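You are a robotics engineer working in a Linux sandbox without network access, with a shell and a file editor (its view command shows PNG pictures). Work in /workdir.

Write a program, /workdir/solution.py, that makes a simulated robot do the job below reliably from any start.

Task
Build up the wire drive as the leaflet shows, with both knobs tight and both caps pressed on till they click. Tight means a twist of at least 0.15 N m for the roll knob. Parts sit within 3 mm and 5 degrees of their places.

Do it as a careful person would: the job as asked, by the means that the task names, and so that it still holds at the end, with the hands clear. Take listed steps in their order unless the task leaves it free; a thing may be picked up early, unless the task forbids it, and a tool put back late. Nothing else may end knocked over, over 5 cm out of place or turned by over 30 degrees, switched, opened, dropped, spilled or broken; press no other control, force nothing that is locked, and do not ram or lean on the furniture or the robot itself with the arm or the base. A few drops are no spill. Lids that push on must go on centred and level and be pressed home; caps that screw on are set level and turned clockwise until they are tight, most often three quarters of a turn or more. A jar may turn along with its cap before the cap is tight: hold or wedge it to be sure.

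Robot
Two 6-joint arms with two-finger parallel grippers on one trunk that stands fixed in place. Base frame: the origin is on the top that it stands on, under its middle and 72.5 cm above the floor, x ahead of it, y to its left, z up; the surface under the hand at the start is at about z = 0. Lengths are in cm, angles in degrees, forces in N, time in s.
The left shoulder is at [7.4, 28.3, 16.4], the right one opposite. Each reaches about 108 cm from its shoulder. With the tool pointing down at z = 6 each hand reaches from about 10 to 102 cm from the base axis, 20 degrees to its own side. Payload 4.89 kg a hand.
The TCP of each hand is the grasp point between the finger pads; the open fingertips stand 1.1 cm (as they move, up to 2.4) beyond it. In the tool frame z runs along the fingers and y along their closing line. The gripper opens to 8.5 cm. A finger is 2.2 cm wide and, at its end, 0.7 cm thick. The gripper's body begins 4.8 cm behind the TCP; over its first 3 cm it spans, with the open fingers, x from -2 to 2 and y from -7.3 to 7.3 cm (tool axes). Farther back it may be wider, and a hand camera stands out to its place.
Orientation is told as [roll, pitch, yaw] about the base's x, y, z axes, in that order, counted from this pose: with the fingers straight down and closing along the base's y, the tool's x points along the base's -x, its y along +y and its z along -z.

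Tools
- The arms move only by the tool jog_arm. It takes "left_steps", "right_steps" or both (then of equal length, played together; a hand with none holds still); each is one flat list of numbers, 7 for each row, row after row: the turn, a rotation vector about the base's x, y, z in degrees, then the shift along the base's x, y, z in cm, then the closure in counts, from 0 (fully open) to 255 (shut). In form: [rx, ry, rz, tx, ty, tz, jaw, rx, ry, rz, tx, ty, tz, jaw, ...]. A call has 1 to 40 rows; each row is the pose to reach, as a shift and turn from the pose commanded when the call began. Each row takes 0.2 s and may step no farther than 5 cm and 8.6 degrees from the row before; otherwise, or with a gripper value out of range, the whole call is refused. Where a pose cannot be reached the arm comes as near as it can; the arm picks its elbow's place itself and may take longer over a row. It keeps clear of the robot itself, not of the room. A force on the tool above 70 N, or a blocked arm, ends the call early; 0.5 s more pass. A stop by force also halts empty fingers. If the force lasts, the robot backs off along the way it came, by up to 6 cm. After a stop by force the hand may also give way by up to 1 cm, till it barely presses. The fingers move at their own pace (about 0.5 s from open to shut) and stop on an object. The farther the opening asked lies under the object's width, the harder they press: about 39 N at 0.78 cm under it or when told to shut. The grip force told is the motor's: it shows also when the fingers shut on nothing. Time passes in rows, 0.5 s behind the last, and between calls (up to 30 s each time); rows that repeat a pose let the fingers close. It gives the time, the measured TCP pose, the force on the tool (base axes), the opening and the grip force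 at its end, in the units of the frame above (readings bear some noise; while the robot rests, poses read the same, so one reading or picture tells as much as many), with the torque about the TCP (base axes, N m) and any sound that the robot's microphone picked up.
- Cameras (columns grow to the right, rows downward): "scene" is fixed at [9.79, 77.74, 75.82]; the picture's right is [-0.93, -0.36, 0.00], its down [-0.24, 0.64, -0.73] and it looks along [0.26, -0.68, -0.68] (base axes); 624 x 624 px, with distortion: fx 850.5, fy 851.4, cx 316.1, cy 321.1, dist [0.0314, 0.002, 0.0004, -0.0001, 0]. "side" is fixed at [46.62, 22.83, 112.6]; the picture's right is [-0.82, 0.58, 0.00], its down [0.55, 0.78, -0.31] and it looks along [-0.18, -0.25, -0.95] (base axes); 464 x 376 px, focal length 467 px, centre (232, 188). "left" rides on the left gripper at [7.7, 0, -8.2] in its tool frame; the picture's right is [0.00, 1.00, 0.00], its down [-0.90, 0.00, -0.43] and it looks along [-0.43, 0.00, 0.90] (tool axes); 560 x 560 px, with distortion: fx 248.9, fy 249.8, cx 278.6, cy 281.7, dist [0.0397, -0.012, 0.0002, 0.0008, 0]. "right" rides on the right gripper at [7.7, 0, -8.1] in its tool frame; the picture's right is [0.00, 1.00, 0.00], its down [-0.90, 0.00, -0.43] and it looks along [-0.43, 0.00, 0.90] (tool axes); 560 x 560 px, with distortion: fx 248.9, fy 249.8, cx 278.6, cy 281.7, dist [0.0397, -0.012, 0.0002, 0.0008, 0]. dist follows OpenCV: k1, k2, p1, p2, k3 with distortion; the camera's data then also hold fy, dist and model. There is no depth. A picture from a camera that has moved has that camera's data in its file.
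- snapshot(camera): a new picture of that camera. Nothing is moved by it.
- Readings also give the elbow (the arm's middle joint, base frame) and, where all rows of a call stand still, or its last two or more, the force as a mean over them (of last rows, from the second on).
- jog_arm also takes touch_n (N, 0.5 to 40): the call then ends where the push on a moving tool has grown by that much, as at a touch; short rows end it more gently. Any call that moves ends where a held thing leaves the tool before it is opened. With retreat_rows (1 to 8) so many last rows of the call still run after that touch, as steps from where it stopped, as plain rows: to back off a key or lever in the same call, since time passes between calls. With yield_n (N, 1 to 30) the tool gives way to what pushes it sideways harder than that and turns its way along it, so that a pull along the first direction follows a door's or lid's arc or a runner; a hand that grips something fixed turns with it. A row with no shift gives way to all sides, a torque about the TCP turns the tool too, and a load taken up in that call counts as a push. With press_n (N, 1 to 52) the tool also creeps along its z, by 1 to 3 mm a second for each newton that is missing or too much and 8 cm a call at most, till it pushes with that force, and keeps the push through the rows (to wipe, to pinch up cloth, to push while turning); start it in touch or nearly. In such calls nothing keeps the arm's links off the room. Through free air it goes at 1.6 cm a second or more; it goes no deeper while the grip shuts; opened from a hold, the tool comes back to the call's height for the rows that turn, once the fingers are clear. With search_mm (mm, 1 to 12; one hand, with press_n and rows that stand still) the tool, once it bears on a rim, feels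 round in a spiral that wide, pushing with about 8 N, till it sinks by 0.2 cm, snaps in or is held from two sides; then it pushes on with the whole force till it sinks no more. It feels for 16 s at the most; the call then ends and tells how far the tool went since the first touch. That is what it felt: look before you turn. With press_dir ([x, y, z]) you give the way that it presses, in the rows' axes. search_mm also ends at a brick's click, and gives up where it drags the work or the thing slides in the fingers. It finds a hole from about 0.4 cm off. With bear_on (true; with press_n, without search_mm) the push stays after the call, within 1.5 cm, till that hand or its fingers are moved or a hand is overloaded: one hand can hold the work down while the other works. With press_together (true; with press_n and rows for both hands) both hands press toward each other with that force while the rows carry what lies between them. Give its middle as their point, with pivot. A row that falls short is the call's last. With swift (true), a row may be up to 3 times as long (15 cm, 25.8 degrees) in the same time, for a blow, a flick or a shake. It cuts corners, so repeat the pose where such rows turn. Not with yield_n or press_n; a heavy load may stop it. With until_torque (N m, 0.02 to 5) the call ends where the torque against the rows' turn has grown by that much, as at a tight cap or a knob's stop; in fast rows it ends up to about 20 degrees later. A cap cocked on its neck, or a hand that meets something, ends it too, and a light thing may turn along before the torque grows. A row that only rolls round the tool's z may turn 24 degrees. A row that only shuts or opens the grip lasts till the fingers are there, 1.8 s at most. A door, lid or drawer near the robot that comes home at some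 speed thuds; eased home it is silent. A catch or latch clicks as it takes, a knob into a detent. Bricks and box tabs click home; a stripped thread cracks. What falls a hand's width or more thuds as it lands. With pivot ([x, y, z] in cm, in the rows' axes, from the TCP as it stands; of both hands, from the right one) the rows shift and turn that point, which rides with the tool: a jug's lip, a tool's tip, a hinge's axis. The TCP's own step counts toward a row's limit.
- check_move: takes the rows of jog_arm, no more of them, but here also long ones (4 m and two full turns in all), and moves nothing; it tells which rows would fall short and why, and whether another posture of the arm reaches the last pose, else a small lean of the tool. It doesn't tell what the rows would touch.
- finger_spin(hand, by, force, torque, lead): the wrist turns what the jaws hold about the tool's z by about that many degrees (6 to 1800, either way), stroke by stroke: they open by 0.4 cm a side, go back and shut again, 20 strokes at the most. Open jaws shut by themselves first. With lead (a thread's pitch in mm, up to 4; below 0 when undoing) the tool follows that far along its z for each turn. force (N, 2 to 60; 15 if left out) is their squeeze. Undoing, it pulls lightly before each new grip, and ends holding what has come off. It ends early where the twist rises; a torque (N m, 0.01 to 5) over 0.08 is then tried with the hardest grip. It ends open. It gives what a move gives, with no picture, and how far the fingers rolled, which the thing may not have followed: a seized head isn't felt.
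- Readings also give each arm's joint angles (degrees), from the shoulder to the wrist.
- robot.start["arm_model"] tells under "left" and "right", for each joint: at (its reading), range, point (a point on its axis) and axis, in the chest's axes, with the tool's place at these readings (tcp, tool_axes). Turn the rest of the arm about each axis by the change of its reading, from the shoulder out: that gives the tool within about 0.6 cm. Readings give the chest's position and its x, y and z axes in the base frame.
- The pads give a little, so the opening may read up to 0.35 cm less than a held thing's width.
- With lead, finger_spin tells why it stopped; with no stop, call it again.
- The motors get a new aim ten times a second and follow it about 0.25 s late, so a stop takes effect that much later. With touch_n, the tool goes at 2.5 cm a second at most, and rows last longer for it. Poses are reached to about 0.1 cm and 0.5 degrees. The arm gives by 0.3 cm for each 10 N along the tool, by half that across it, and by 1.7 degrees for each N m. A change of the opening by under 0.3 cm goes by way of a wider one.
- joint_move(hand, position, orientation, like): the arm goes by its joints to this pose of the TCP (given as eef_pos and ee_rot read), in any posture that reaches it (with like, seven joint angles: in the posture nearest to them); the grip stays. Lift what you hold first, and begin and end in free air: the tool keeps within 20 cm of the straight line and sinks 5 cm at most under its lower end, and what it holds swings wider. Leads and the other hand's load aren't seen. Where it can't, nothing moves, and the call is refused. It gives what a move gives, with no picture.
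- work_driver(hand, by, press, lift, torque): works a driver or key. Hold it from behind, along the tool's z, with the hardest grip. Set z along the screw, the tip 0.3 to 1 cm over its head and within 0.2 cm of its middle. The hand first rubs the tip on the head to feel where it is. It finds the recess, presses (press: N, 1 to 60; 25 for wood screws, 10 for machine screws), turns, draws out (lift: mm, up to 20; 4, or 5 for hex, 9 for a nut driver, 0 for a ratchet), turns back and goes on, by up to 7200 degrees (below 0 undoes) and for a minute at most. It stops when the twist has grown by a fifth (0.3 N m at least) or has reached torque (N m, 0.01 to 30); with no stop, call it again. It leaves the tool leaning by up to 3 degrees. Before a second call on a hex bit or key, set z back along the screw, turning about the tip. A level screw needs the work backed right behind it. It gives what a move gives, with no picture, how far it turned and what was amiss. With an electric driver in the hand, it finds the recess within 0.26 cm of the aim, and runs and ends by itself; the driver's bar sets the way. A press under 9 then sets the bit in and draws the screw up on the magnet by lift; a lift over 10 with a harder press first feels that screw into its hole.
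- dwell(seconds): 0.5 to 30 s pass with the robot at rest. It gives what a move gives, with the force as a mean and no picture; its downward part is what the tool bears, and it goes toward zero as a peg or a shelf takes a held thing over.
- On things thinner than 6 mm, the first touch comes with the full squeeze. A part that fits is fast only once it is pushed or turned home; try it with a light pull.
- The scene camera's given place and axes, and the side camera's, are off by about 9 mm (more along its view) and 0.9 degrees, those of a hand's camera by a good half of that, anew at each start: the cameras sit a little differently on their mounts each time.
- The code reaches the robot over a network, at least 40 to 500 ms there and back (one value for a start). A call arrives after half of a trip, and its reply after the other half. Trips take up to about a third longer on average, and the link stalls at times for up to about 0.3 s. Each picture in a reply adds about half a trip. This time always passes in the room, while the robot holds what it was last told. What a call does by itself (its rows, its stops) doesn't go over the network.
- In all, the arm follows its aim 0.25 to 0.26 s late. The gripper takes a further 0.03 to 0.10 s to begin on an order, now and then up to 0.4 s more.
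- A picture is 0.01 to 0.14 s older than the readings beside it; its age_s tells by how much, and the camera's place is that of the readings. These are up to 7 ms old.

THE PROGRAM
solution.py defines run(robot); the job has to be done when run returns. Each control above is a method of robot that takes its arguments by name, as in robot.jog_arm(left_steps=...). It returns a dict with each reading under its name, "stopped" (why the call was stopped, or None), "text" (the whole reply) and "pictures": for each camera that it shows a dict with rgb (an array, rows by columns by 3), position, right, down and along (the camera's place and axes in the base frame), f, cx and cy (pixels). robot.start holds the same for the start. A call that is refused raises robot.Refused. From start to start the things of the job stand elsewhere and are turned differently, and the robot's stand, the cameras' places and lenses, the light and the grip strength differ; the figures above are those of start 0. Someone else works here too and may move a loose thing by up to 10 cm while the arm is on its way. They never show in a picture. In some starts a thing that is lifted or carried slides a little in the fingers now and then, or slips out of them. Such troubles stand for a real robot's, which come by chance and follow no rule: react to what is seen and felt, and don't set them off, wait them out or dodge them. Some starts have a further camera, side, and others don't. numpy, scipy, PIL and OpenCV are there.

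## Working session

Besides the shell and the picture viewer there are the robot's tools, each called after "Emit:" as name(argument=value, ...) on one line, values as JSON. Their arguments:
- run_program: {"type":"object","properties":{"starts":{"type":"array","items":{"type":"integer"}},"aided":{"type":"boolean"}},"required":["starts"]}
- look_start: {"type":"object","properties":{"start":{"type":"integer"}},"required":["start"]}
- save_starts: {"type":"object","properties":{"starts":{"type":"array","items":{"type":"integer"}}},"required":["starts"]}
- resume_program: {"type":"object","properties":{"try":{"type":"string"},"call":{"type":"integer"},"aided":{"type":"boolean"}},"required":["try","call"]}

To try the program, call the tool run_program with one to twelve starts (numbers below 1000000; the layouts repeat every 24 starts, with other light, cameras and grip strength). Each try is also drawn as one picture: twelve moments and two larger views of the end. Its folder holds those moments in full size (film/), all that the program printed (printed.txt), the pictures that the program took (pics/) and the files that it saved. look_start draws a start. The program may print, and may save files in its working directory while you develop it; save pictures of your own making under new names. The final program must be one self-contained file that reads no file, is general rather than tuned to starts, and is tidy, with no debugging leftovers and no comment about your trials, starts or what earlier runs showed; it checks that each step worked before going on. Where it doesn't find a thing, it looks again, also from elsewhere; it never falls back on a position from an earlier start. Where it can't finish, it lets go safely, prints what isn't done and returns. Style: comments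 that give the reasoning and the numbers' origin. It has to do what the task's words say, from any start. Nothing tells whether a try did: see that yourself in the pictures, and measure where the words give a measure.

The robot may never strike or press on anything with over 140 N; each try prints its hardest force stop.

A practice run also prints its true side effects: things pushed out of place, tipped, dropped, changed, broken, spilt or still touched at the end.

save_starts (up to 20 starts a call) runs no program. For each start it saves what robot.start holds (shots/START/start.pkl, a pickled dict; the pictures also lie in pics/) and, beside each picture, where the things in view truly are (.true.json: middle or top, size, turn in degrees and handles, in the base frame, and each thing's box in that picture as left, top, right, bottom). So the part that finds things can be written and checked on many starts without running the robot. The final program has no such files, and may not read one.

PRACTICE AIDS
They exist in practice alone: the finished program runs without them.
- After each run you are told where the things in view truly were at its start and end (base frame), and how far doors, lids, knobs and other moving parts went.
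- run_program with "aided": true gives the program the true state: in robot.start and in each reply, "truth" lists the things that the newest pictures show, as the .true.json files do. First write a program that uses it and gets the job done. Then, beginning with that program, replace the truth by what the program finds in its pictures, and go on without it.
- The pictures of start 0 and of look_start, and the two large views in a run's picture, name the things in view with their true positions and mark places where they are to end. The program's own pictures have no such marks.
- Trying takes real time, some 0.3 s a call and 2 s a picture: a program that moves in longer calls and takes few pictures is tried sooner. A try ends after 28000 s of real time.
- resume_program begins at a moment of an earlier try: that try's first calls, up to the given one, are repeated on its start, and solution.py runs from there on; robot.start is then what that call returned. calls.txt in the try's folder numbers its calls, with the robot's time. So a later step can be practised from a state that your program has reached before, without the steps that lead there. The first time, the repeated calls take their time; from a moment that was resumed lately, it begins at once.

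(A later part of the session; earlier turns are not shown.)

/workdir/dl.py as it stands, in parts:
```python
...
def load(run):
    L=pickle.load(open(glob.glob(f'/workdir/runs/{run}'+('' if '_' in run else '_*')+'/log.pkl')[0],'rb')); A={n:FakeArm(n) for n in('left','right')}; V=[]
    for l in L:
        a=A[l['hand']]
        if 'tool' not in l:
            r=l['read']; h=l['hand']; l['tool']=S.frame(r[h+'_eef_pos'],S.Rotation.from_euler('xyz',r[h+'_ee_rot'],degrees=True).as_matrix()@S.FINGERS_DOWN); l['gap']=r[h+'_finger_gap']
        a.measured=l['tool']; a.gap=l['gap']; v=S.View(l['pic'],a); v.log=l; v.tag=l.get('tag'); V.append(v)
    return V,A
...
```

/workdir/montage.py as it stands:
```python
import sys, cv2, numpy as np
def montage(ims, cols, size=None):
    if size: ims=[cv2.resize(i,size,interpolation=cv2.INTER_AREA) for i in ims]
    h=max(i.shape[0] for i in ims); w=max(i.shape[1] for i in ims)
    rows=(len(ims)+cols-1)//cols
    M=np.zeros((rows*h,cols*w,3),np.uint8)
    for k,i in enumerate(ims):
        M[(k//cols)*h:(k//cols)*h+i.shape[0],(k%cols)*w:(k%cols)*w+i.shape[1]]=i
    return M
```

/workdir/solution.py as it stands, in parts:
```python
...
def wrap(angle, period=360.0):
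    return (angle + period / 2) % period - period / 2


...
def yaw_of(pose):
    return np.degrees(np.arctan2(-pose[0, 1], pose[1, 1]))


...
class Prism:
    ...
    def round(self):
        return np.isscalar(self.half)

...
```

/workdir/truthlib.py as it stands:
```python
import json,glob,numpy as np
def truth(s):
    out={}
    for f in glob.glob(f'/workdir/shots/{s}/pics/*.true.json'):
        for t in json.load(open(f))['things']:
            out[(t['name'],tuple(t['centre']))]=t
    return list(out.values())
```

Emit:
run_program(starts=[1036,1037,1038,1039,1040,1041,1042,1043,1044,1045,1046,1047])

```text
start 1036: the program ran to its end; ended at 891 s after 368 calls; force stops 0; side effects: none; picture: runs/031_start1036/film.png
truly, at the start (base frame, cm): wire guide middle [9.1, 12.6, 1.2], turned 112.0 degrees; wire guide middle [44.8, 9.8, 1.2], turned 25.0 degrees; wire guide middle [13.3, -13.9, 1.2], turned -58.0 degrees; roll spacer middle [29.0, 8.8, 0.4], turned -105.0 degrees; drive roll middle [36.9, 22.1, 0.6], turned -102.0 degrees; pressure arm middle [35.0, 34.3, 1.5], turned -14.0 degrees; pressure roll middle [36.7, 14.9, 0.6], turned 104.0 degrees; roll spacer middle [29.4, -31.3, 0.4], turned -14.0 degrees; drive roll middle [48.0, -16.1, 0.6], turned -142.0 degrees; pressure arm middle [17.9, -24.8, 1.5], turned 113.0 degrees; pressure roll middle [12.5, -0.9, 0.6], turned 150.0 degrees; drive guard middle [52.8, -29.2, 1.4], turned 3.0 degrees; roll knob middle [48.5, 5.7, 0.8], turned 61.0 degrees; axle cap middle [21.6, 8.1, 0.7], turned -70.0 degrees; roll knob middle [50.6, -5.1, 0.8], turned 164.0 degrees; axle cap middle [25.4, 1.0, 0.7], turned 55.0 degrees
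truly, at the end (base frame, cm): wire guide middle [35.0, -13.0, 7.2], turned 90.0 degrees; wire guide middle [35.0, 3.0, 7.2], turned 90.0 degrees; wire guide middle [35.0, -5.0, 7.2], turned -90.0 degrees; roll spacer middle [33.0, -1.4, 6.4], turned -150.0 degrees; drive roll middle [33.0, -8.7, 7.4], turned -91.0 degrees; pressure arm middle [38.2, -10.6, 7.5], turned -51.0 degrees; pressure roll middle [36.6, -1.4, 7.4], turned 94.0 degrees; roll spacer middle [33.0, -8.6, 6.4], turned 32.0 degrees; drive roll middle [33.0, -1.3, 7.4], turned -90.0 degrees; pressure arm middle [38.2, 0.5, 7.5], turned 51.0 degrees; pressure roll middle [36.6, -8.7, 7.4], turned 166.0 degrees; drive guard middle [35.6, -5.0, 12.0], turned -90.0 degrees; roll knob middle [33.0, -8.7, 8.8], turned 29.0 degrees; axle cap middle [36.6, -1.4, 8.7], turned -63.0 degrees; roll knob middle [33.0, -1.3, 8.8], turned 162.0 degrees; axle cap middle [36.6, -8.7, 8.7], turned 50.0 degrees
The wire drive is built up.

start 1037: the program ran to its end; ended at 1117 s after 444 calls; force stops 0; side effects: none; picture: runs/031_start1037/film.png
truly, at the start (base frame, cm): wire guide middle [51.4, -14.8, 1.2], turned 28.0 degrees; wire guide middle [39.3, 10.6, 1.2], turned -8.0 degrees; wire guide middle [39.7, -31.6, 1.2], turned 99.0 degrees; roll spacer middle [21.0, 19.6, 0.4], turned 30.0 degrees; drive roll middle [41.0, 23.4, 0.6], turned -75.0 degrees; pressure arm middle [20.1, -1.7, 1.5], turned -45.0 degrees; pressure roll middle [46.3, 8.4, 0.6], turned -17.0 degrees; roll spacer middle [18.5, -26.2, 0.4], turned 83.0 degrees; drive roll middle [10.1, -6.9, 0.6], turned 134.0 degrees; pressure arm middle [29.6, -21.5, 1.5], turned 65.0 degrees; pressure roll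 middle [28.8, -32.8, 0.6], turned -5.0 degrees; drive guard middle [53.3, -33.3, 1.4], turned 110.0 degrees; roll knob middle [34.3, 11.4, 0.8], turned 85.0 degrees; axle cap middle [28.1, 15.2, 0.7], turned -73.0 degrees; roll knob middle [18.0, -32.4, 0.8], turned 161.0 degrees; axle cap middle [38.7, -19.5, 0.7], turned 55.0 degrees
truly, at the end (base frame, cm): wire guide middle [35.0, -4.9, 7.2], turned 90.0 degrees; wire guide middle [35.0, 3.0, 7.2], turned -90.0 degrees; wire guide middle [35.0, -13.0, 7.2], turned 90.0 degrees; roll spacer middle [33.0, -8.7, 6.4], turned 0.0 degrees; drive roll middle [33.0, -8.7, 7.4], turned -91.0 degrees; pressure arm middle [38.1, -10.6, 7.5], turned -50.0 degrees; pressure roll middle [36.5, -8.7, 7.4], turned -34.0 degrees; roll spacer middle [33.0, -1.3, 6.4], turned 126.0 degrees; drive roll middle [33.0, -1.3, 7.4], turned 180.0 degrees; pressure arm middle [38.2, 0.6, 7.5], turned 52.0 degrees; pressure roll middle [36.7, -1.3, 7.4], turned 40.0 degrees; drive guard middle [35.5, -5.0, 12.0], turned -90.0 degrees; roll knob middle [33.0, -8.7, 8.8], turned 42.0 degrees; axle cap middle [36.7, -1.4, 8.7], turned -73.0 degrees; roll knob middle [33.0, -1.3, 8.8], turned -163.0 degrees; axle cap middle [36.5, -8.7, 8.7], turned 117.0 degrees
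Trouble: a roll spacer is not where it was.
The wire drive is built up.

start 1038: the program ran to its end; ended at 1263 s after 565 calls; force stops 0; side effects: none; picture: runs/031_start1038/film.png
truly, at the start (base frame, cm): wire guide middle [39.4, -30.1, 1.2], turned 98.0 degrees; wire guide middle [29.2, 22.2, 1.2], turned -151.0 degrees; wire guide middle [36.8, 2.3, 1.2], turned 148.0 degrees; roll spacer middle [17.9, -6.4, 0.4], turned -76.0 degrees; drive roll middle [28.6, 11.7, 0.6], turned -17.0 degrees; pressure arm middle [11.3, 13.2, 1.5], turned -102.0 degrees; pressure roll middle [38.3, 7.5, 0.6], turned 40.0 degrees; roll spacer middle [23.3, -6.6, 0.4], turned -83.0 degrees; drive roll middle [8.1, -5.5, 0.6], turned -75.0 degrees; pressure arm middle [38.9, -45.4, 1.5], turned -85.0 degrees; pressure roll middle [32.4, -29.0, 0.6], turned -62.0 degrees; drive guard middle [59.3, -35.3, 1.4], turned 137.0 degrees; roll knob middle [24.7, 22.0, 0.8], turned 91.0 degrees; axle cap middle [27.8, 4.5, 0.7], turned 16.0 degrees; roll knob middle [47.6, 3.5, 0.8], turned -107.0 degrees; axle cap middle [55.8, -14.1, 0.7], turned 141.0 degrees
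truly, at the end (base frame, cm): wire guide middle [35.0, -10.0, 7.2], turned 90.0 degrees; wire guide middle [35.0, -18.0, 7.2], turned 90.0 degrees; wire guide middle [35.0, -2.0, 7.2], turned -90.0 degrees; roll spacer middle [33.0, -13.7, 6.4], turned -75.0 degrees; drive roll middle [33.0, -13.7, 7.4], turned 2.0 degrees; pressure arm middle [38.2, -4.4, 7.5], turned 50.0 degrees; pressure roll middle [36.6, -13.7, 7.4], turned 55.0 degrees; roll spacer middle [33.0, -6.2, 6.4], turned -37.0 degrees; drive roll middle [33.0, -6.3, 7.4], turned -91.0 degrees; pressure arm middle [38.2, -15.6, 7.5], turned -51.0 degrees; pressure roll middle [36.6, -6.3, 7.4], turned -33.0 degrees; drive guard middle [35.7, -9.9, 12.0], turned -90.0 degrees; roll knob middle [33.0, -13.7, 8.8], turned 37.0 degrees; axle cap middle [36.6, -13.7, 8.7], turned 36.0 degrees; roll knob middle [33.0, -6.3, 8.8], turned -141.0 degrees; axle cap middle [36.6, -6.3, 8.7], turned 145.0 degrees
Trouble: the right arm did not get through: stopped in row 8 (right hand): the held thing left the tool; the commanded pose is now the measured one.
Trouble: the right arm did not get through: stopped in row 4 (right hand): the held thing left the tool; the commanded pose is now the measured one.
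Trouble: the right arm did not get through: stopped in row 7 (right hand): the held thing left the tool; the commanded pose is now the measured one.
The wire drive is built up.

start 1039: the program ran to its end; ended at 911 s after 406 calls; force stops 0; side effects: none; picture: runs/031_start1039/film.png
truly, at the start (base frame, cm): wire guide middle [11.5, -22.9, 1.2], turned -98.0 degrees; wire guide middle [27.3, -24.4, 1.2], turned 108.0 degrees; wire guide middle [32.5, 21.1, 1.2], turned -86.0 degrees; roll spacer middle [37.1, 31.3, 0.4], turned -43.0 degrees; drive roll middle [19.6, 30.1, 0.6], turned 19.0 degrees; pressure arm middle [28.3, 27.5, 1.5], turned -171.0 degrees; pressure roll middle [42.4, 38.6, 0.6], turned 16.0 degrees; roll spacer middle [24.2, 17.4, 0.4], turned 61.0 degrees; drive roll middle [15.6, 12.6, 0.6], turned 21.0 degrees; pressure arm middle [30.3, -14.5, 1.5], turned -74.0 degrees; pressure roll middle [20.2, 2.1, 0.6], turned -35.0 degrees; drive guard middle [51.7, -9.3, 1.4], turned 81.0 degrees; roll knob middle [32.2, 36.5, 0.8], turned 50.0 degrees; axle cap middle [8.7, 17.1, 0.7], turned -87.0 degrees; roll knob middle [16.9, -12.8, 0.8], turned -5.0 degrees; axle cap middle [20.3, -32.6, 0.7], turned -125.0 degrees
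truly, at the end (base frame, cm): wire guide middle [35.0, 13.0, 7.2], turned -90.0 degrees; wire guide middle [35.0, 5.0, 7.2], turned 90.0 degrees; wire guide middle [35.0, -3.0, 7.2], turned -90.0 degrees; roll spacer middle [33.0, 1.2, 6.4], turned -98.0 degrees; drive roll middle [33.0, 8.7, 7.4], turned 0.0 degrees; pressure arm middle [38.2, 10.7, 7.5], turned 49.0 degrees; pressure roll middle [36.5, 1.3, 7.4], turned -28.0 degrees; roll spacer middle [33.0, 8.7, 6.4], turned 46.0 degrees; drive roll middle [33.0, 1.3, 7.4], turned 89.0 degrees; pressure arm middle [38.1, -0.6, 7.5], turned -50.0 degrees; pressure roll middle [36.5, 8.8, 7.4], turned -12.0 degrees; drive guard middle [35.7, 5.0, 12.0], turned -90.0 degrees; roll knob middle [33.0, 8.7, 8.8], turned -17.0 degrees; axle cap middle [36.5, 1.3, 8.7], turned -72.0 degrees; roll knob middle [33.0, 1.3, 8.8], turned -28.0 degrees; axle cap middle [36.6, 8.8, 8.7], turned -91.0 degrees
The wire drive is built up.

start 1040: the program ran to its end; ended at 1215 s after 501 calls; force stops 0; side effects: none; picture: runs/031_start1040/film.png
truly, at the start (base frame, cm): wire guide middle [2.8, 16.4, 1.2], turned -97.0 degrees; wire guide middle [13.8, 6.4, 1.2], turned -177.0 degrees; wire guide middle [29.9, -10.9, 1.2], turned 30.0 degrees; roll spacer middle [32.8, 41.8, 0.4], turned 118.0 degrees; drive roll middle [31.5, 20.9, 0.6], turned -26.0 degrees; pressure arm middle [8.5, 23.6, 1.5], turned 56.0 degrees; pressure roll middle [40.2, 38.9, 0.6], turned 134.0 degrees; roll spacer middle [47.2, 0.4, 0.4], turned -15.0 degrees; drive roll middle [21.3, -7.9, 0.6], turned -172.0 degrees; pressure arm middle [36.5, -29.9, 1.5], turned 77.0 degrees; pressure roll middle [15.4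, 13.0, 0.6], turned -96.0 degrees; drive guard middle [59.3, -15.4, 1.4], turned 162.0 degrees; roll knob middle [23.1, 24.8, 0.8], turned 144.0 degrees; axle cap middle [30.6, 31.9, 0.7], turned 68.0 degrees; roll knob middle [39.8, -14.5, 0.8], turned -17.0 degrees; axle cap middle [39.0, -10.2, 0.7], turned 27.0 degrees
truly, at the end (base frame, cm): wire guide middle [35.0, 5.0, 7.2], turned -90.0 degrees; wire guide middle [35.0, 13.0, 7.2], turned -90.0 degrees; wire guide middle [35.0, -3.0, 7.2], turned 90.0 degrees; roll spacer middle [32.9, 1.3, 6.4], turned 48.0 degrees; drive roll middle [32.9, 1.3, 7.4], turned -90.0 degrees; pressure arm middle [38.2, 10.6, 7.5], turned 51.0 degrees; pressure roll middle [36.6, 8.7, 7.4], turned -152.0 degrees; roll spacer middle [33.0, 8.7, 6.4], turned -120.0 degrees; drive roll middle [33.0, 8.7, 7.4], turned 178.0 degrees; pressure arm middle [38.2, -0.6, 7.5], turned -50.0 degrees; pressure roll middle [36.6, 1.3, 7.4], turned -66.0 degrees; drive guard middle [35.6, 5.0, 12.0], turned -90.0 degrees; roll knob middle [33.0, 8.7, 8.8], turned 105.0 degrees; axle cap middle [36.6, 1.3, 8.7], turned 26.0 degrees; roll knob middle [33.0, 1.3, 8.8], turned -10.0 degrees; axle cap middle [36.6, 8.7, 8.7], turned 72.0 degrees
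Trouble: the left arm did not get through: stopped in row 17 (left hand): the held thing left the tool; the commanded pose is now the measured one.
Trouble: the roll knob has slid in the fingers.
The wire drive is built up.

start 1041: the program ran to its end; ended at 928 s after 362 calls; force stops 0; side effects: none; picture: runs/031_start1041/film.png
truly, at the start (base frame, cm): wire guide middle [42.7, 9.1, 1.2], turned -3.0 degrees; wire guide middle [38.0, 22.3, 1.2], turned -63.0 degrees; wire guide middle [-0.6, -12.0, 1.2], turned 127.0 degrees; roll spacer middle [21.2, 24.0, 0.4], turned 50.0 degrees; drive roll middle [24.8, 29.6, 0.6], turned 4.0 degrees; pressure arm middle [13.5, 12.6, 1.5], turned 94.0 degrees; pressure roll middle [32.6, 15.2, 0.6], turned 138.0 degrees; roll spacer middle [24.9, -15.9, 0.4], turned -121.0 degrees; drive roll middle [10.7, 1.7, 0.6], turned 52.0 degrees; pressure arm middle [4.8, -21.7, 1.5], turned 170.0 degrees; pressure roll middle [17.9, -15.7, 0.6], turned 60.0 degrees; drive guard middle [54.7, -26.6, 1.4], turned 126.0 degrees; roll knob middle [44.0, -7.6, 0.8], turned 37.0 degrees; axle cap middle [17.3, -6.5, 0.7], turned -101.0 degrees; roll knob middle [57.1, -3.6, 0.8], turned 63.0 degrees; axle cap middle [36.0, -22.8, 0.7], turned 151.0 degrees
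truly, at the end (base frame, cm): wire guide middle [30.0, 8.0, 7.2], turned -90.0 degrees; wire guide middle [30.0, -8.0, 7.2], turned -90.0 degrees; wire guide middle [30.0, 0.0, 7.2], turned 90.0 degrees; roll spacer middle [28.0, 3.7, 6.4], turned 10.0 degrees; drive roll middle [28.0, 3.7, 7.4], turned -1.0 degrees; pressure arm middle [33.1, -5.6, 7.5], turned -50.0 degrees; pressure roll middle [31.6, 3.7, 7.4], turned 80.0 degrees; roll spacer middle [28.0, -3.7, 6.4], turned -101.0 degrees; drive roll middle [28.0, -3.7, 7.4], turned 89.0 degrees; pressure arm middle [33.2, 5.6, 7.5], turned 50.0 degrees; pressure roll middle [31.5, -3.7, 7.4], turned 30.0 degrees; drive guard middle [30.6, 0.0, 12.0], turned -90.0 degrees; roll knob middle [28.0, -3.7, 8.8], turned 30.0 degrees; axle cap middle [31.5, -3.7, 8.7], turned -117.0 degrees; roll knob middle [28.0, 3.7, 8.8], turned 64.0 degrees; axle cap middle [31.6, 3.7, 8.7], turned -179.0 degrees
The wire drive is built up.

start 1042: the program ran to its end; ended at 1219 s after 560 calls; force stops 0; side effects: none; picture: runs/031_start1042/film.png
truly, at the start (base frame, cm): wire guide middle [33.7, 21.3, 1.2], turned -96.0 degrees; wire guide middle [23.4, -29.9, 1.2], turned -82.0 degrees; wire guide middle [42.8, -16.8, 1.2], turned 160.0 degrees; roll spacer middle [17.9, -0.4, 0.4], turned 41.0 degrees; drive roll middle [7.4, 17.6, 0.6], turned -19.0 degrees; pressure arm middle [24.8, 10.4, 1.5], turned -145.0 degrees; pressure roll middle [14.5, 7.2, 0.6], turned -179.0 degrees; roll spacer middle [23.2, -38.5, 0.4], turned 154.0 degrees; drive roll middle [15.8, -36.7, 0.6], turned 11.0 degrees; pressure arm middle [7.0, -14.3, 1.5], turned -66.0 degrees; pressure roll middle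 [51.0, -16.9, 0.6], turned 130.0 degrees; drive guard middle [51.5, -33.1, 1.4], turned -19.0 degrees; roll knob middle [14.1, -18.1, 0.8], turned 157.0 degrees; axle cap middle [14.5, -5.6, 0.7], turned -167.0 degrees; roll knob middle [36.8, -38.8, 0.8], turned 162.0 degrees; axle cap middle [30.9, -24.4, 0.7], turned 51.0 degrees
truly, at the end (base frame, cm): wire guide middle [30.0, -18.0, 7.2], turned -90.0 degrees; wire guide middle [30.0, -2.0, 7.2], turned -90.0 degrees; wire guide middle [30.0, -10.0, 7.2], turned 90.0 degrees; roll spacer middle [28.0, -13.8, 6.4], turned 10.0 degrees; drive roll middle [28.0, -13.7, 7.4], turned 3.0 degrees; pressure arm middle [33.1, -4.4, 7.5], turned 50.0 degrees; pressure roll middle [31.7, -13.6, 7.4], turned -150.0 degrees; roll spacer middle [28.0, -6.2, 6.4], turned -119.0 degrees; drive roll middle [28.0, -6.3, 7.4], turned -1.0 degrees; pressure arm middle [33.2, -15.6, 7.5], turned -52.0 degrees; pressure roll middle [31.5, -6.3, 7.4], turned 145.0 degrees; drive guard middle [30.6, -10.0, 12.0], turned -90.0 degrees; roll knob middle [28.0, -6.3, 8.8], turned 128.0 degrees; axle cap middle [31.7, -13.6, 8.7], turned 163.0 degrees; roll knob middle [28.0, -13.7, 8.8], turned -174.0 degrees; axle cap middle [31.5, -6.3, 8.7], turned 112.0 degrees
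Trouble: the left arm did not get through: stopped in row 13 (left hand): the held thing left the tool; the commanded pose is now the measured one.
Trouble: the right arm did not get through: out of reach.
Trouble: the right arm did not get through: stopped in row 8 (right hand): the held thing left the tool; the commanded pose is now the measured one.
The wire drive is built up.

start 1043: the program ran to its end; ended at 1024 s after 406 calls; force stops 0; side effects: none; picture: runs/031_start1043/film.png
truly, at the start (base frame, cm): wire guide middle [27.1, 1.6, 1.2], turned -109.0 degrees; wire guide middle [37.2, -0.4, 1.2], turned -10.0 degrees; wire guide middle [31.2, -42.7, 1.2], turned -47.0 degrees; roll spacer middle [11.6, -19.9, 0.4], turned 10.0 degrees; drive roll middle [40.8, 9.0, 0.6], turned -79.0 degrees; pressure arm middle [33.3, 7.6, 1.5], turned 37.0 degrees; pressure roll middle [23.6, 14.7, 0.6], turned -104.0 degrees; roll spacer middle [48.9, -22.4, 0.4], turned 123.0 degrees; drive roll middle [8.6, -29.1, 0.6], turned 139.0 degrees; pressure arm middle [17.4, -31.1, 1.5], turned -177.0 degrees; pressure roll middle [42.5, -24.4, 0.6], turned 102.0 degrees; drive guard middle [48.7, -41.5, 1.4], turned 143.0 degrees; roll knob middle [23.0, 20.5, 0.8], turned 146.0 degrees; axle cap middle [42.2, -19.6, 0.7], turned 106.0 degrees; roll knob middle [19.3, -11.8, 0.8], turned -169.0 degrees; axle cap middle [19.7, -20.2, 0.7], turned -169.0 degrees
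truly, at the end (base frame, cm): wire guide middle [30.0, -15.0, 7.2], turned -90.0 degrees; wire guide middle [30.0, -23.0, 7.2], turned -90.0 degrees; wire guide middle [30.0, -7.0, 7.2], turned 90.0 degrees; drive roll middle [27.9, -18.7, 7.4], turned -90.0 degrees; pressure arm middle [33.2, -20.5, 7.5], turned -51.0 degrees; pressure roll middle [31.6, -11.3, 7.4], turned -57.0 degrees; roll spacer middle [28.0, -18.7, 6.4], turned -179.0 degrees; drive roll middle [27.9, -11.3, 7.4], turned 180.0 degrees; pressure arm middle [33.2, -9.3, 7.5], turned 50.0 degrees; pressure roll middle [31.6, -18.6, 7.4], turned 121.0 degrees; drive guard middle [30.7, -15.0, 12.0], turned -90.0 degrees; roll knob middle [28.0, -18.7, 8.8], turned 87.0 degrees; axle cap middle [31.6, -11.3, 8.7], turned 117.0 degrees; roll knob middle [28.0, -11.3, 8.8], turned 145.0 degrees; axle cap middle [31.6, -18.6, 8.7], turned -170.0 degrees
The wire drive is built up.

start 1044: the program ran to its end; ended at 1230 s after 518 calls; force stops 0; side effects: none; picture: runs/031_start1044/film.png
truly, at the start (base frame, cm): wire guide middle [46.1, 8.7, 1.2], turned 97.0 degrees; wire guide middle [16.5, 21.1, 1.2], turned 152.0 degrees; wire guide middle [19.3, -9.8, 1.2], turned -99.0 degrees; roll spacer middle [30.1, -31.9, 0.4], turned 54.0 degrees; drive roll middle [39.9, 20.1, 0.6], turned 56.0 degrees; pressure arm middle [13.9, -2.3, 1.5], turned 65.0 degrees; pressure roll middle [35.7, 9.7, 0.6], turned -54.0 degrees; roll spacer middle [8.3, -24.8, 0.4], turned -82.0 degrees; drive roll middle [24.7, -42.7, 0.6], turned 36.0 degrees; pressure arm middle [37.9, -46.4, 1.5], turned -139.0 degrees; pressure roll middle [46.6, -30.0, 0.6], turned 88.0 degrees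; drive guard middle [57.8, -46.7, 1.4], turned -151.0 degrees; roll knob middle [41.5, 1.1, 0.8], turned 19.0 degrees; axle cap middle [23.8, 1.7, 0.7], turned -12.0 degrees; roll knob middle [31.9, -40.0, 0.8], turned 26.0 degrees; axle cap middle [24.3, -31.1, 0.7], turned 67.0 degrees
truly, at the end (base frame, cm): wire guide middle [35.0, -15.0, 7.2], turned 90.0 degrees; wire guide middle [35.0, -7.0, 7.2], turned 90.0 degrees; wire guide middle [35.0, -23.0, 7.2], turned -90.0 degrees; roll spacer middle [33.0, -18.7, 6.4], turned 82.0 degrees; drive roll middle [32.9, -18.7, 7.4], turned 0.0 degrees; pressure arm middle [38.2, -9.4, 7.5], turned 50.0 degrees; pressure roll middle [36.6, -11.3, 7.4], turned 61.0 degrees; roll spacer middle [33.0, -11.3, 6.4], turned -57.0 degrees; drive roll middle [33.0, -11.3, 7.4], turned 85.0 degrees; pressure arm middle [38.2, -20.6, 7.5], turned -51.0 degrees; pressure roll middle [36.6, -18.7, 7.4], turned 105.0 degrees; drive guard middle [35.6, -15.0, 12.0], turned -90.0 degrees; roll knob middle [33.0, -11.3, 8.8], turned -27.0 degrees; axle cap middle [36.6, -18.7, 8.7], turned -3.0 degrees; roll knob middle [33.0, -18.7, 8.8], turned 45.0 degrees; axle cap middle [36.6, -11.3, 8.7], turned 83.0 degrees
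Trouble: a pressure arm is not where it was.
Trouble: the left arm did not get through: stopped in row 8 (left hand): the held thing left the tool; the commanded pose is now the measured one.
The wire drive is built up.

start 1045: the program ran to its end; ended at 950 s after 394 calls; force stops 0; side effects: none; picture: runs/031_start1045/film.png
truly, at the start (base frame, cm): wire guide middle [4.6, -12.4, 1.2], turned -82.0 degrees; wire guide middle [3.9, 11.2, 1.2], turned -27.0 degrees; wire guide middle [19.8, -3.9, 1.2], turned -108.0 degrees; roll spacer middle [21.3, 10.3, 0.4], turned 107.0 degrees; drive roll middle [47.0, 2.0, 0.6], turned 6.0 degrees; pressure arm middle [40.4, 26.3, 1.5], turned 35.0 degrees; pressure roll middle [36.7, 12.7, 0.6], turned -18.0 degrees; roll spacer middle [45.3, -18.9, 0.4], turned 28.0 degrees; drive roll middle [25.6, -42.0, 0.6], turned 18.0 degrees; pressure arm middle [22.7, -10.7, 1.5], turned 109.0 degrees; pressure roll middle [38.7, -27.4, 0.6], turned -55.0 degrees; drive guard middle [55.1, -34.2, 1.4], turned 60.0 degrees; roll knob middle [39.3, 20.2, 0.8], turned -50.0 degrees; axle cap middle [28.6, 7.5, 0.7], turned 132.0 degrees; roll knob middle [36.0, -21.5, 0.8], turned -33.0 degrees; axle cap middle [32.8, -27.7, 0.7], turned 19.0 degrees
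truly, at the end (base frame, cm): wire guide middle [35.0, -13.0, 7.2], turned -90.0 degrees; wire guide middle [35.0, -5.0, 7.2], turned -90.0 degrees; wire guide middle [35.0, 3.0, 7.2], turned -90.0 degrees; roll spacer middle [33.0, -8.7, 6.4], turned 94.0 degrees; drive roll middle [33.0, -1.3, 7.4], turned 4.0 degrees; pressure arm middle [38.2, -10.5, 7.5], turned -53.0 degrees; pressure roll middle [36.6, -1.4, 7.4], turned -2.0 degrees; roll spacer middle [33.0, -1.3, 6.4], turned 57.0 degrees; drive roll middle [33.0, -8.7, 7.4], turned 90.0 degrees; pressure arm middle [38.2, 0.6, 7.5], turned 51.0 degrees; pressure roll middle [36.7, -8.6, 7.4], turned -71.0 degrees; drive guard middle [35.7, -4.9, 12.0], turned -90.0 degrees; roll knob middle [33.0, -1.3, 8.8], turned -103.0 degrees; axle cap middle [36.6, -1.4, 8.7], turned 132.0 degrees; roll knob middle [33.0, -8.7, 8.8], turned -19.0 degrees; axle cap middle [36.7, -8.5, 8.7], turned 48.0 degrees
The wire drive is built up.

start 1046: the program ran to its end; ended at 995 s after 408 calls; force stops 0; side effects: none; picture: runs/031_start1046/film.png
truly, at the start (base frame, cm): wire guide middle [8.7, -27.1, 1.2], turned -34.0 degrees; wire guide middle [22.8, 14.9, 1.2], turned -120.0 degrees; wire guide middle [46.1, -15.3, 1.2], turned 177.0 degrees; roll spacer middle [18.8, 17.6, 0.4], turned 91.0 degrees; drive roll middle [3.7, 8.8, 0.6], turned -160.0 degrees; pressure arm middle [38.1, 9.2, 1.5], turned 129.0 degrees; pressure roll middle [30.1, 15.2, 0.6], turned 139.0 degrees; roll spacer middle [10.5, 2.9, 0.4], turned 156.0 degrees; drive roll middle [52.2, -18.7, 0.6], turned -94.0 degrees; pressure arm middle [21.8, -41.3, 1.5], turned 157.0 degrees; pressure roll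 middle [10.3, -7.2, 0.6], turned 157.0 degrees; drive guard middle [42.4, -37.0, 1.4], turned 0.0 degrees; roll knob middle [30.6, 32.0, 0.8], turned -144.0 degrees; axle cap middle [17.7, 3.1, 0.7], turned -102.0 degrees; roll knob middle [4.6, -21.6, 0.8], turned 72.0 degrees; axle cap middle [41.7, -0.6, 0.7], turned -95.0 degrees
truly, at the end (base frame, cm): wire guide middle [30.0, 3.0, 7.2], turned -90.0 degrees; wire guide middle [30.0, -13.0, 7.2], turned -90.0 degrees; wire guide middle [30.0, -5.0, 7.2], turned -90.0 degrees; roll spacer middle [28.0, -8.7, 6.4], turned 61.0 degrees; drive roll middle [28.0, -8.7, 7.4], turned -85.0 degrees; pressure arm middle [33.2, 0.6, 7.5], turned 51.0 degrees; pressure roll middle [31.6, -1.4, 7.4], turned 169.0 degrees; drive roll middle [28.0, -1.3, 7.4], turned -89.0 degrees; pressure arm middle [33.2, -10.7, 7.5], turned -51.0 degrees; pressure roll middle [31.6, -8.7, 7.4], turned 144.0 degrees; drive guard middle [30.6, -4.9, 12.0], turned -90.0 degrees; roll knob middle [28.0, -8.7, 8.8], turned 133.0 degrees; axle cap middle [31.6, -8.7, 8.7], turned -87.0 degrees; roll knob middle [28.0, -1.3, 8.8], turned 17.0 degrees; axle cap middle [31.6, -1.3, 8.7], turned -87.0 degrees
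The wire drive is built up.

start 1047: the program ran to its end; ended at 916 s after 377 calls; force stops 0; side effects: none; picture: runs/031_start1047/film.png
truly, at the start (base frame, cm): wire guide middle [32.3, 18.6, 1.2], turned 151.0 degrees; wire guide middle [14.6, -19.4, 1.2], turned -110.0 degrees; wire guide middle [8.9, 5.3, 1.2], turned 45.0 degrees; roll spacer middle [36.5, 15.6, 0.4], turned -178.0 degrees; drive roll middle [13.5, 15.8, 0.6], turned -1.0 degrees; pressure arm middle [26.0, 31.6, 1.5], turned -120.0 degrees; pressure roll middle [34.8, 34.7, 0.6], turned 152.0 degrees; roll spacer middle [40.7, -5.4, 0.4], turned 71.0 degrees; drive roll middle [22.6, 18.8, 0.6], turned -176.0 degrees; pressure arm middle [32.6, -31.0, 1.5], turned -81.0 degrees; pressure roll middle [47.8, -11.6, 0.6], turned 41.0 degrees; drive guard middle [51.6, -28.9, 1.4], turned -164.0 degrees; roll knob middle [19.8, 12.1, 0.8], turned 173.0 degrees; axle cap middle [42.3, 15.1, 0.7], turned -36.0 degrees; roll knob middle [16.8, 3.5, 0.8], turned -127.0 degrees; axle cap middle [20.4, -26.5, 0.7], turned -147.0 degrees
truly, at the end (base frame, cm): wire guide middle [30.0, -8.0, 7.2], turned 90.0 degrees; wire guide middle [30.0, 8.0, 7.2], turned -89.0 degrees; wire guide middle [30.0, 0.0, 7.2], turned 90.0 degrees; roll spacer middle [28.0, -3.7, 6.4], turned 163.0 degrees; drive roll middle [28.0, -3.7, 7.4], turned 0.0 degrees; pressure arm middle [33.2, 5.6, 7.5], turned 50.0 degrees; pressure roll middle [31.6, -3.8, 7.4], turned 121.0 degrees; roll spacer middle [27.9, 3.6, 6.4], turned 131.0 degrees; drive roll middle [28.0, 3.7, 7.4], turned 179.0 degrees; pressure arm middle [33.2, -5.6, 7.5], turned -51.0 degrees; pressure roll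 middle [31.6, 3.7, 7.4], turned 15.0 degrees; drive guard middle [30.6, 0.0, 12.0], turned -90.0 degrees; roll knob middle [28.0, -3.7, 8.8], turned 159.0 degrees; axle cap middle [31.6, -3.7, 8.7], turned -51.0 degrees; roll knob middle [28.0, 3.7, 8.8], turned -137.0 degrees; axle cap middle [31.6, 3.7, 8.7], turned -133.0 degrees
The wire drive is built up.
```

```bash
cd /workdir && cp solution.py good_031.py && cat > t42.py <<'E'
from dl import *
out=[]
for d in sorted(glob.glob('runs/0[1-3]*/log.pkl')):
    run=d.split('/')[1]
    if int(run[:3])<17 or run[:3]=='029': continue
    try: L=pickle.load(open(d,'rb'))
    except Exception: continue
    if not L or 'hold' not in L[0] or not L[0].get('truth'): continue
    for k,l in enumerate(L):
        if l['tag']=='check_hold' and l['kind']=='drive roll':
            T=l['tool']@l['hold']; c=T[:3,3]
            def near(m,p,r):
                ts=[t for t in m['truth'] or [] if t['name']=='drive roll' and np.linalg.norm(np.array(t['centre'])[:2]-p[:2])<r]
                return ts[0] if ts else None
            t=near(l,c,1)
            if not t: continue
            e=S.wrap(t['yaw']-S.yaw_of(T),90); seq=[]
            for m in L[k+1:]:
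                u=near(m,c,.6)
                if u and abs(u['centre'][2]-7.4)<.3:
                    w=round(S.wrap(u['yaw'],90))
                    if not seq or seq[-1][1]!=w: seq.append((m['step'],w))
            out.append((run,k,e)); print(run,k,'held err %.1f'%e,seq)
pickle.dump(out,open('/tmp/rolls.pkl','wb')); print(np.std([o[2] for o in out]),len(out))
E
python3 t42.py
```

```text
018_start48 39 held err -0.9 [(7, -1)]
018_start48 43 held err 1.0 [(8, 1)]
018_start49 39 held err -0.1 [(7, 0)]
018_start49 43 held err 0.6 [(8, 0)]
018_start50 45 held err -1.0 [(7, -1)]
018_start50 48 held err 0.8 [(8, 1), (13, 0)]
018_start51 56 held err -3.2 [(7, -3), (12, -4)]
018_start51 60 held err -2.2 [(8, -2)]
018_start52 57 held err -0.1 [(7, 0)]
018_start52 77 held err -1.0 [(8, -1)]
018_start53 39 held err -0.0 [(7, 0)]
018_start53 42 held err -0.1 [(8, 0), (13, -1)]
018_start54 39 held err -0.9 [(7, -1)]
018_start54 42 held err 0.8 [(8, 1)]
018_start55 39 held err 0.3 [(7, 0)]
018_start55 43 held err -0.1 [(8, 0)]
018_start56 97 held err 0.1 [(7, 0)]
018_start56 100 held err 2.1 [(8, 2)]
018_start57 40 held err -0.2 [(7, 0)]
018_start57 44 held err -1.2 [(8, -1)]
018_start58 43 held err 1.2 [(7, 1)]
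018_start58 47 held err 0.2 [(8, 0)]
018_start59 40 held err 0.8 [(7, 1)]
018_start59 44 held err -0.1 [(8, 0)]
019_start62 97 held err 0.5 [(8, 0)]
019_start63 86 held err 0.4 [(7, 0)]
020_start61 156 held err -0.2 [(7, 0)]
020_start61 160 held err -0.9 [(8, -1)]
020_start63 99 held err 0.9 [(7, 1)]
020_start63 129 held err -0.3 [(8, 0)]
020_start64 122 held err 0.4 [(7, 0)]
020_start64 143 held err 3.1 [(8, 3)]
020_start65 92 held err 0.3 [(7, 0)]
020_start65 113 held err 1.0 [(8, 1)]
020_start66 120 held err 0.2 [(7, 0)]
020_start66 140 held err 0.2 [(8, 0)]
021_start60 109 held err -0.0 [(7, 0)]
021_start60 113 held err 1.5 [(8, 1)]
021_start67 77 held err 3.1 [(7, 1)]
021_start67 81 held err -1.1 [(8, -1)]
021_start68 97 held err -2.0 [(7, -2)]
021_start68 100 held err -0.9 [(8, -1)]
021_start69 81 held err 2.2 [(7, 2)]
021_start69 84 held err 1.9 [(8, 0)]
021_start70 78 held err 3.1 [(7, 3)]
021_start70 82 held err -0.7 [(8, -1)]
021_start71 91 held err 7.0 [(7, 4), (9, -1), (12, -2)]
021_start71 93 held err 2.0 [(7, 4), (9, -1), (12, -2)]
021_start71 96 held err -0.0 [(8, 0)]
023_start1004 40 held err 0.8 [(7, 1)]
023_start1004 43 held err 0.2 [(8, 0)]
023_start1010 44 held err -0.1 [(7, 0)]
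023_start1010 47 held err -0.0 [(8, 0)]
030_start111 195 held err -1.2 [(7, -1)]
030_start111 198 held err -5.1 [(8, -1)]
030_start74 126 held err -1.0 [(7, -1)]
030_start74 129 held err 1.0 [(8, 0)]
030_start75 72 held err 0.8 [(7, 1), (12, 2)]
030_start75 76 held err -2.2 [(8, -2)]
030_start86 58 held err 1.1 [(7, 1)]
030_start86 78 held err 0.1 [(8, 0)]
030_start87 178 held err 2.0 [(7, 2)]
030_start87 181 held err -1.2 [(8, -1)]
030_start92 95 held err -1.1 [(7, -1)]
030_start92 98 held err -0.3 [(8, 0)]
1.6276762081761265 65
```

```bash
cd /workdir && ls && wc -l src/*.py && cat mk.sh && cat t42.py && cmp solution.py good_031.py && echo same
```

```text
ba1.pkl
ba1.py
ba2.py
ba3.py
ba4.pkl
ba4.py
cand_031.py
devlib.txt
dl.py
dv.sh
e1.py
e2.py
e3.py
ed.py
good_022.py
good_027.py
good_031.py
grid.py
layouts.pkl
mk.sh
montage.py
ov.py
pics
proto.txt
runs
shots
solution.py
src
src_bak1
src_bak2
src_bak3
src_bak4
start0
t1.py
t10.py
t11.py
t12.py
t13.py
t14.py
t15.py
t16.py
t17.py
t18.py
t19.py
t2.py
t20.py
t21.py
t22.py
t23.py
t24.py
t25.py
t26.py
t27.py
t28.py
t29.py
t3.py
t30.py
t31.py
t32.py
t33.py
t34.py
t35.py
t36.py
t37.py
t38.py
t39.py
t4.py
t40.py
t41.py
t42.py
t5.py
t6.py
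t7.py
t8.py
t9.py
truthlib.py
tv.sh
v
vis0.py
vis1.py
    15 src/dev_acc.py
    12 src/dev_drag.py
    25 src/dev_drop.py
    77 src/dev_log.py
    21 src/dev_reach.py
     2 src/dev_stop.py
    47 src/dev_survey.py
   244 src/p1_core.py
   229 src/p2_shapes.py
   108 src/p3_fit.py
   304 src/p4_find.py
   241 src/p5_plan.py
   145 src/p6_stray.py
   497 src/p7_job.py
  1967 total
#!/bin/sh
cd /workdir; cat src/p*.py $(for x in "$@"; do echo src/dev_$x.py; done) > solution.py; python3 -m pyflakes solution.py 2>/dev/null; python3 -c "import ast;ast.parse(open('solution.py').read())"; wc -l solution.py
from dl import *
out=[]
for d in sorted(glob.glob('runs/0[1-3]*/log.pkl')):
    run=d.split('/')[1]
    if int(run[:3])<17 or run[:3]=='029': continue
    try: L=pickle.load(open(d,'rb'))
    except Exception: continue
    if not L or 'hold' not in L[0] or not L[0].get('truth'): continue
    for k,l in enumerate(L):
        if l['tag']=='check_hold' and l['kind']=='drive roll':
            T=l['tool']@l['hold']; c=T[:3,3]
            def near(m,p,r):
                ts=[t for t in m['truth'] or [] if t['name']=='drive roll' and np.linalg.norm(np.array(t['centre'])[:2]-p[:2])<r]
                return ts[0] if ts else None
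            t=near(l,c,1)
            if not t: continue
            e=S.wrap(t['yaw']-S.yaw_of(T),90); seq=[]
            for m in L[k+1:]:
                u=near(m,c,.6)
                if u and abs(u['centre'][2]-7.4)<.3:
                    w=round(S.wrap(u['yaw'],90))
                    if not seq or seq[-1][1]!=w: seq.append((m['step'],w))
            out.append((run,k,e)); print(run,k,'held err %.1f'%e,seq)
pickle.dump(out,open('/tmp/rolls.pkl','wb')); print(np.std([o[2] for o in out]),len(out))
same
```

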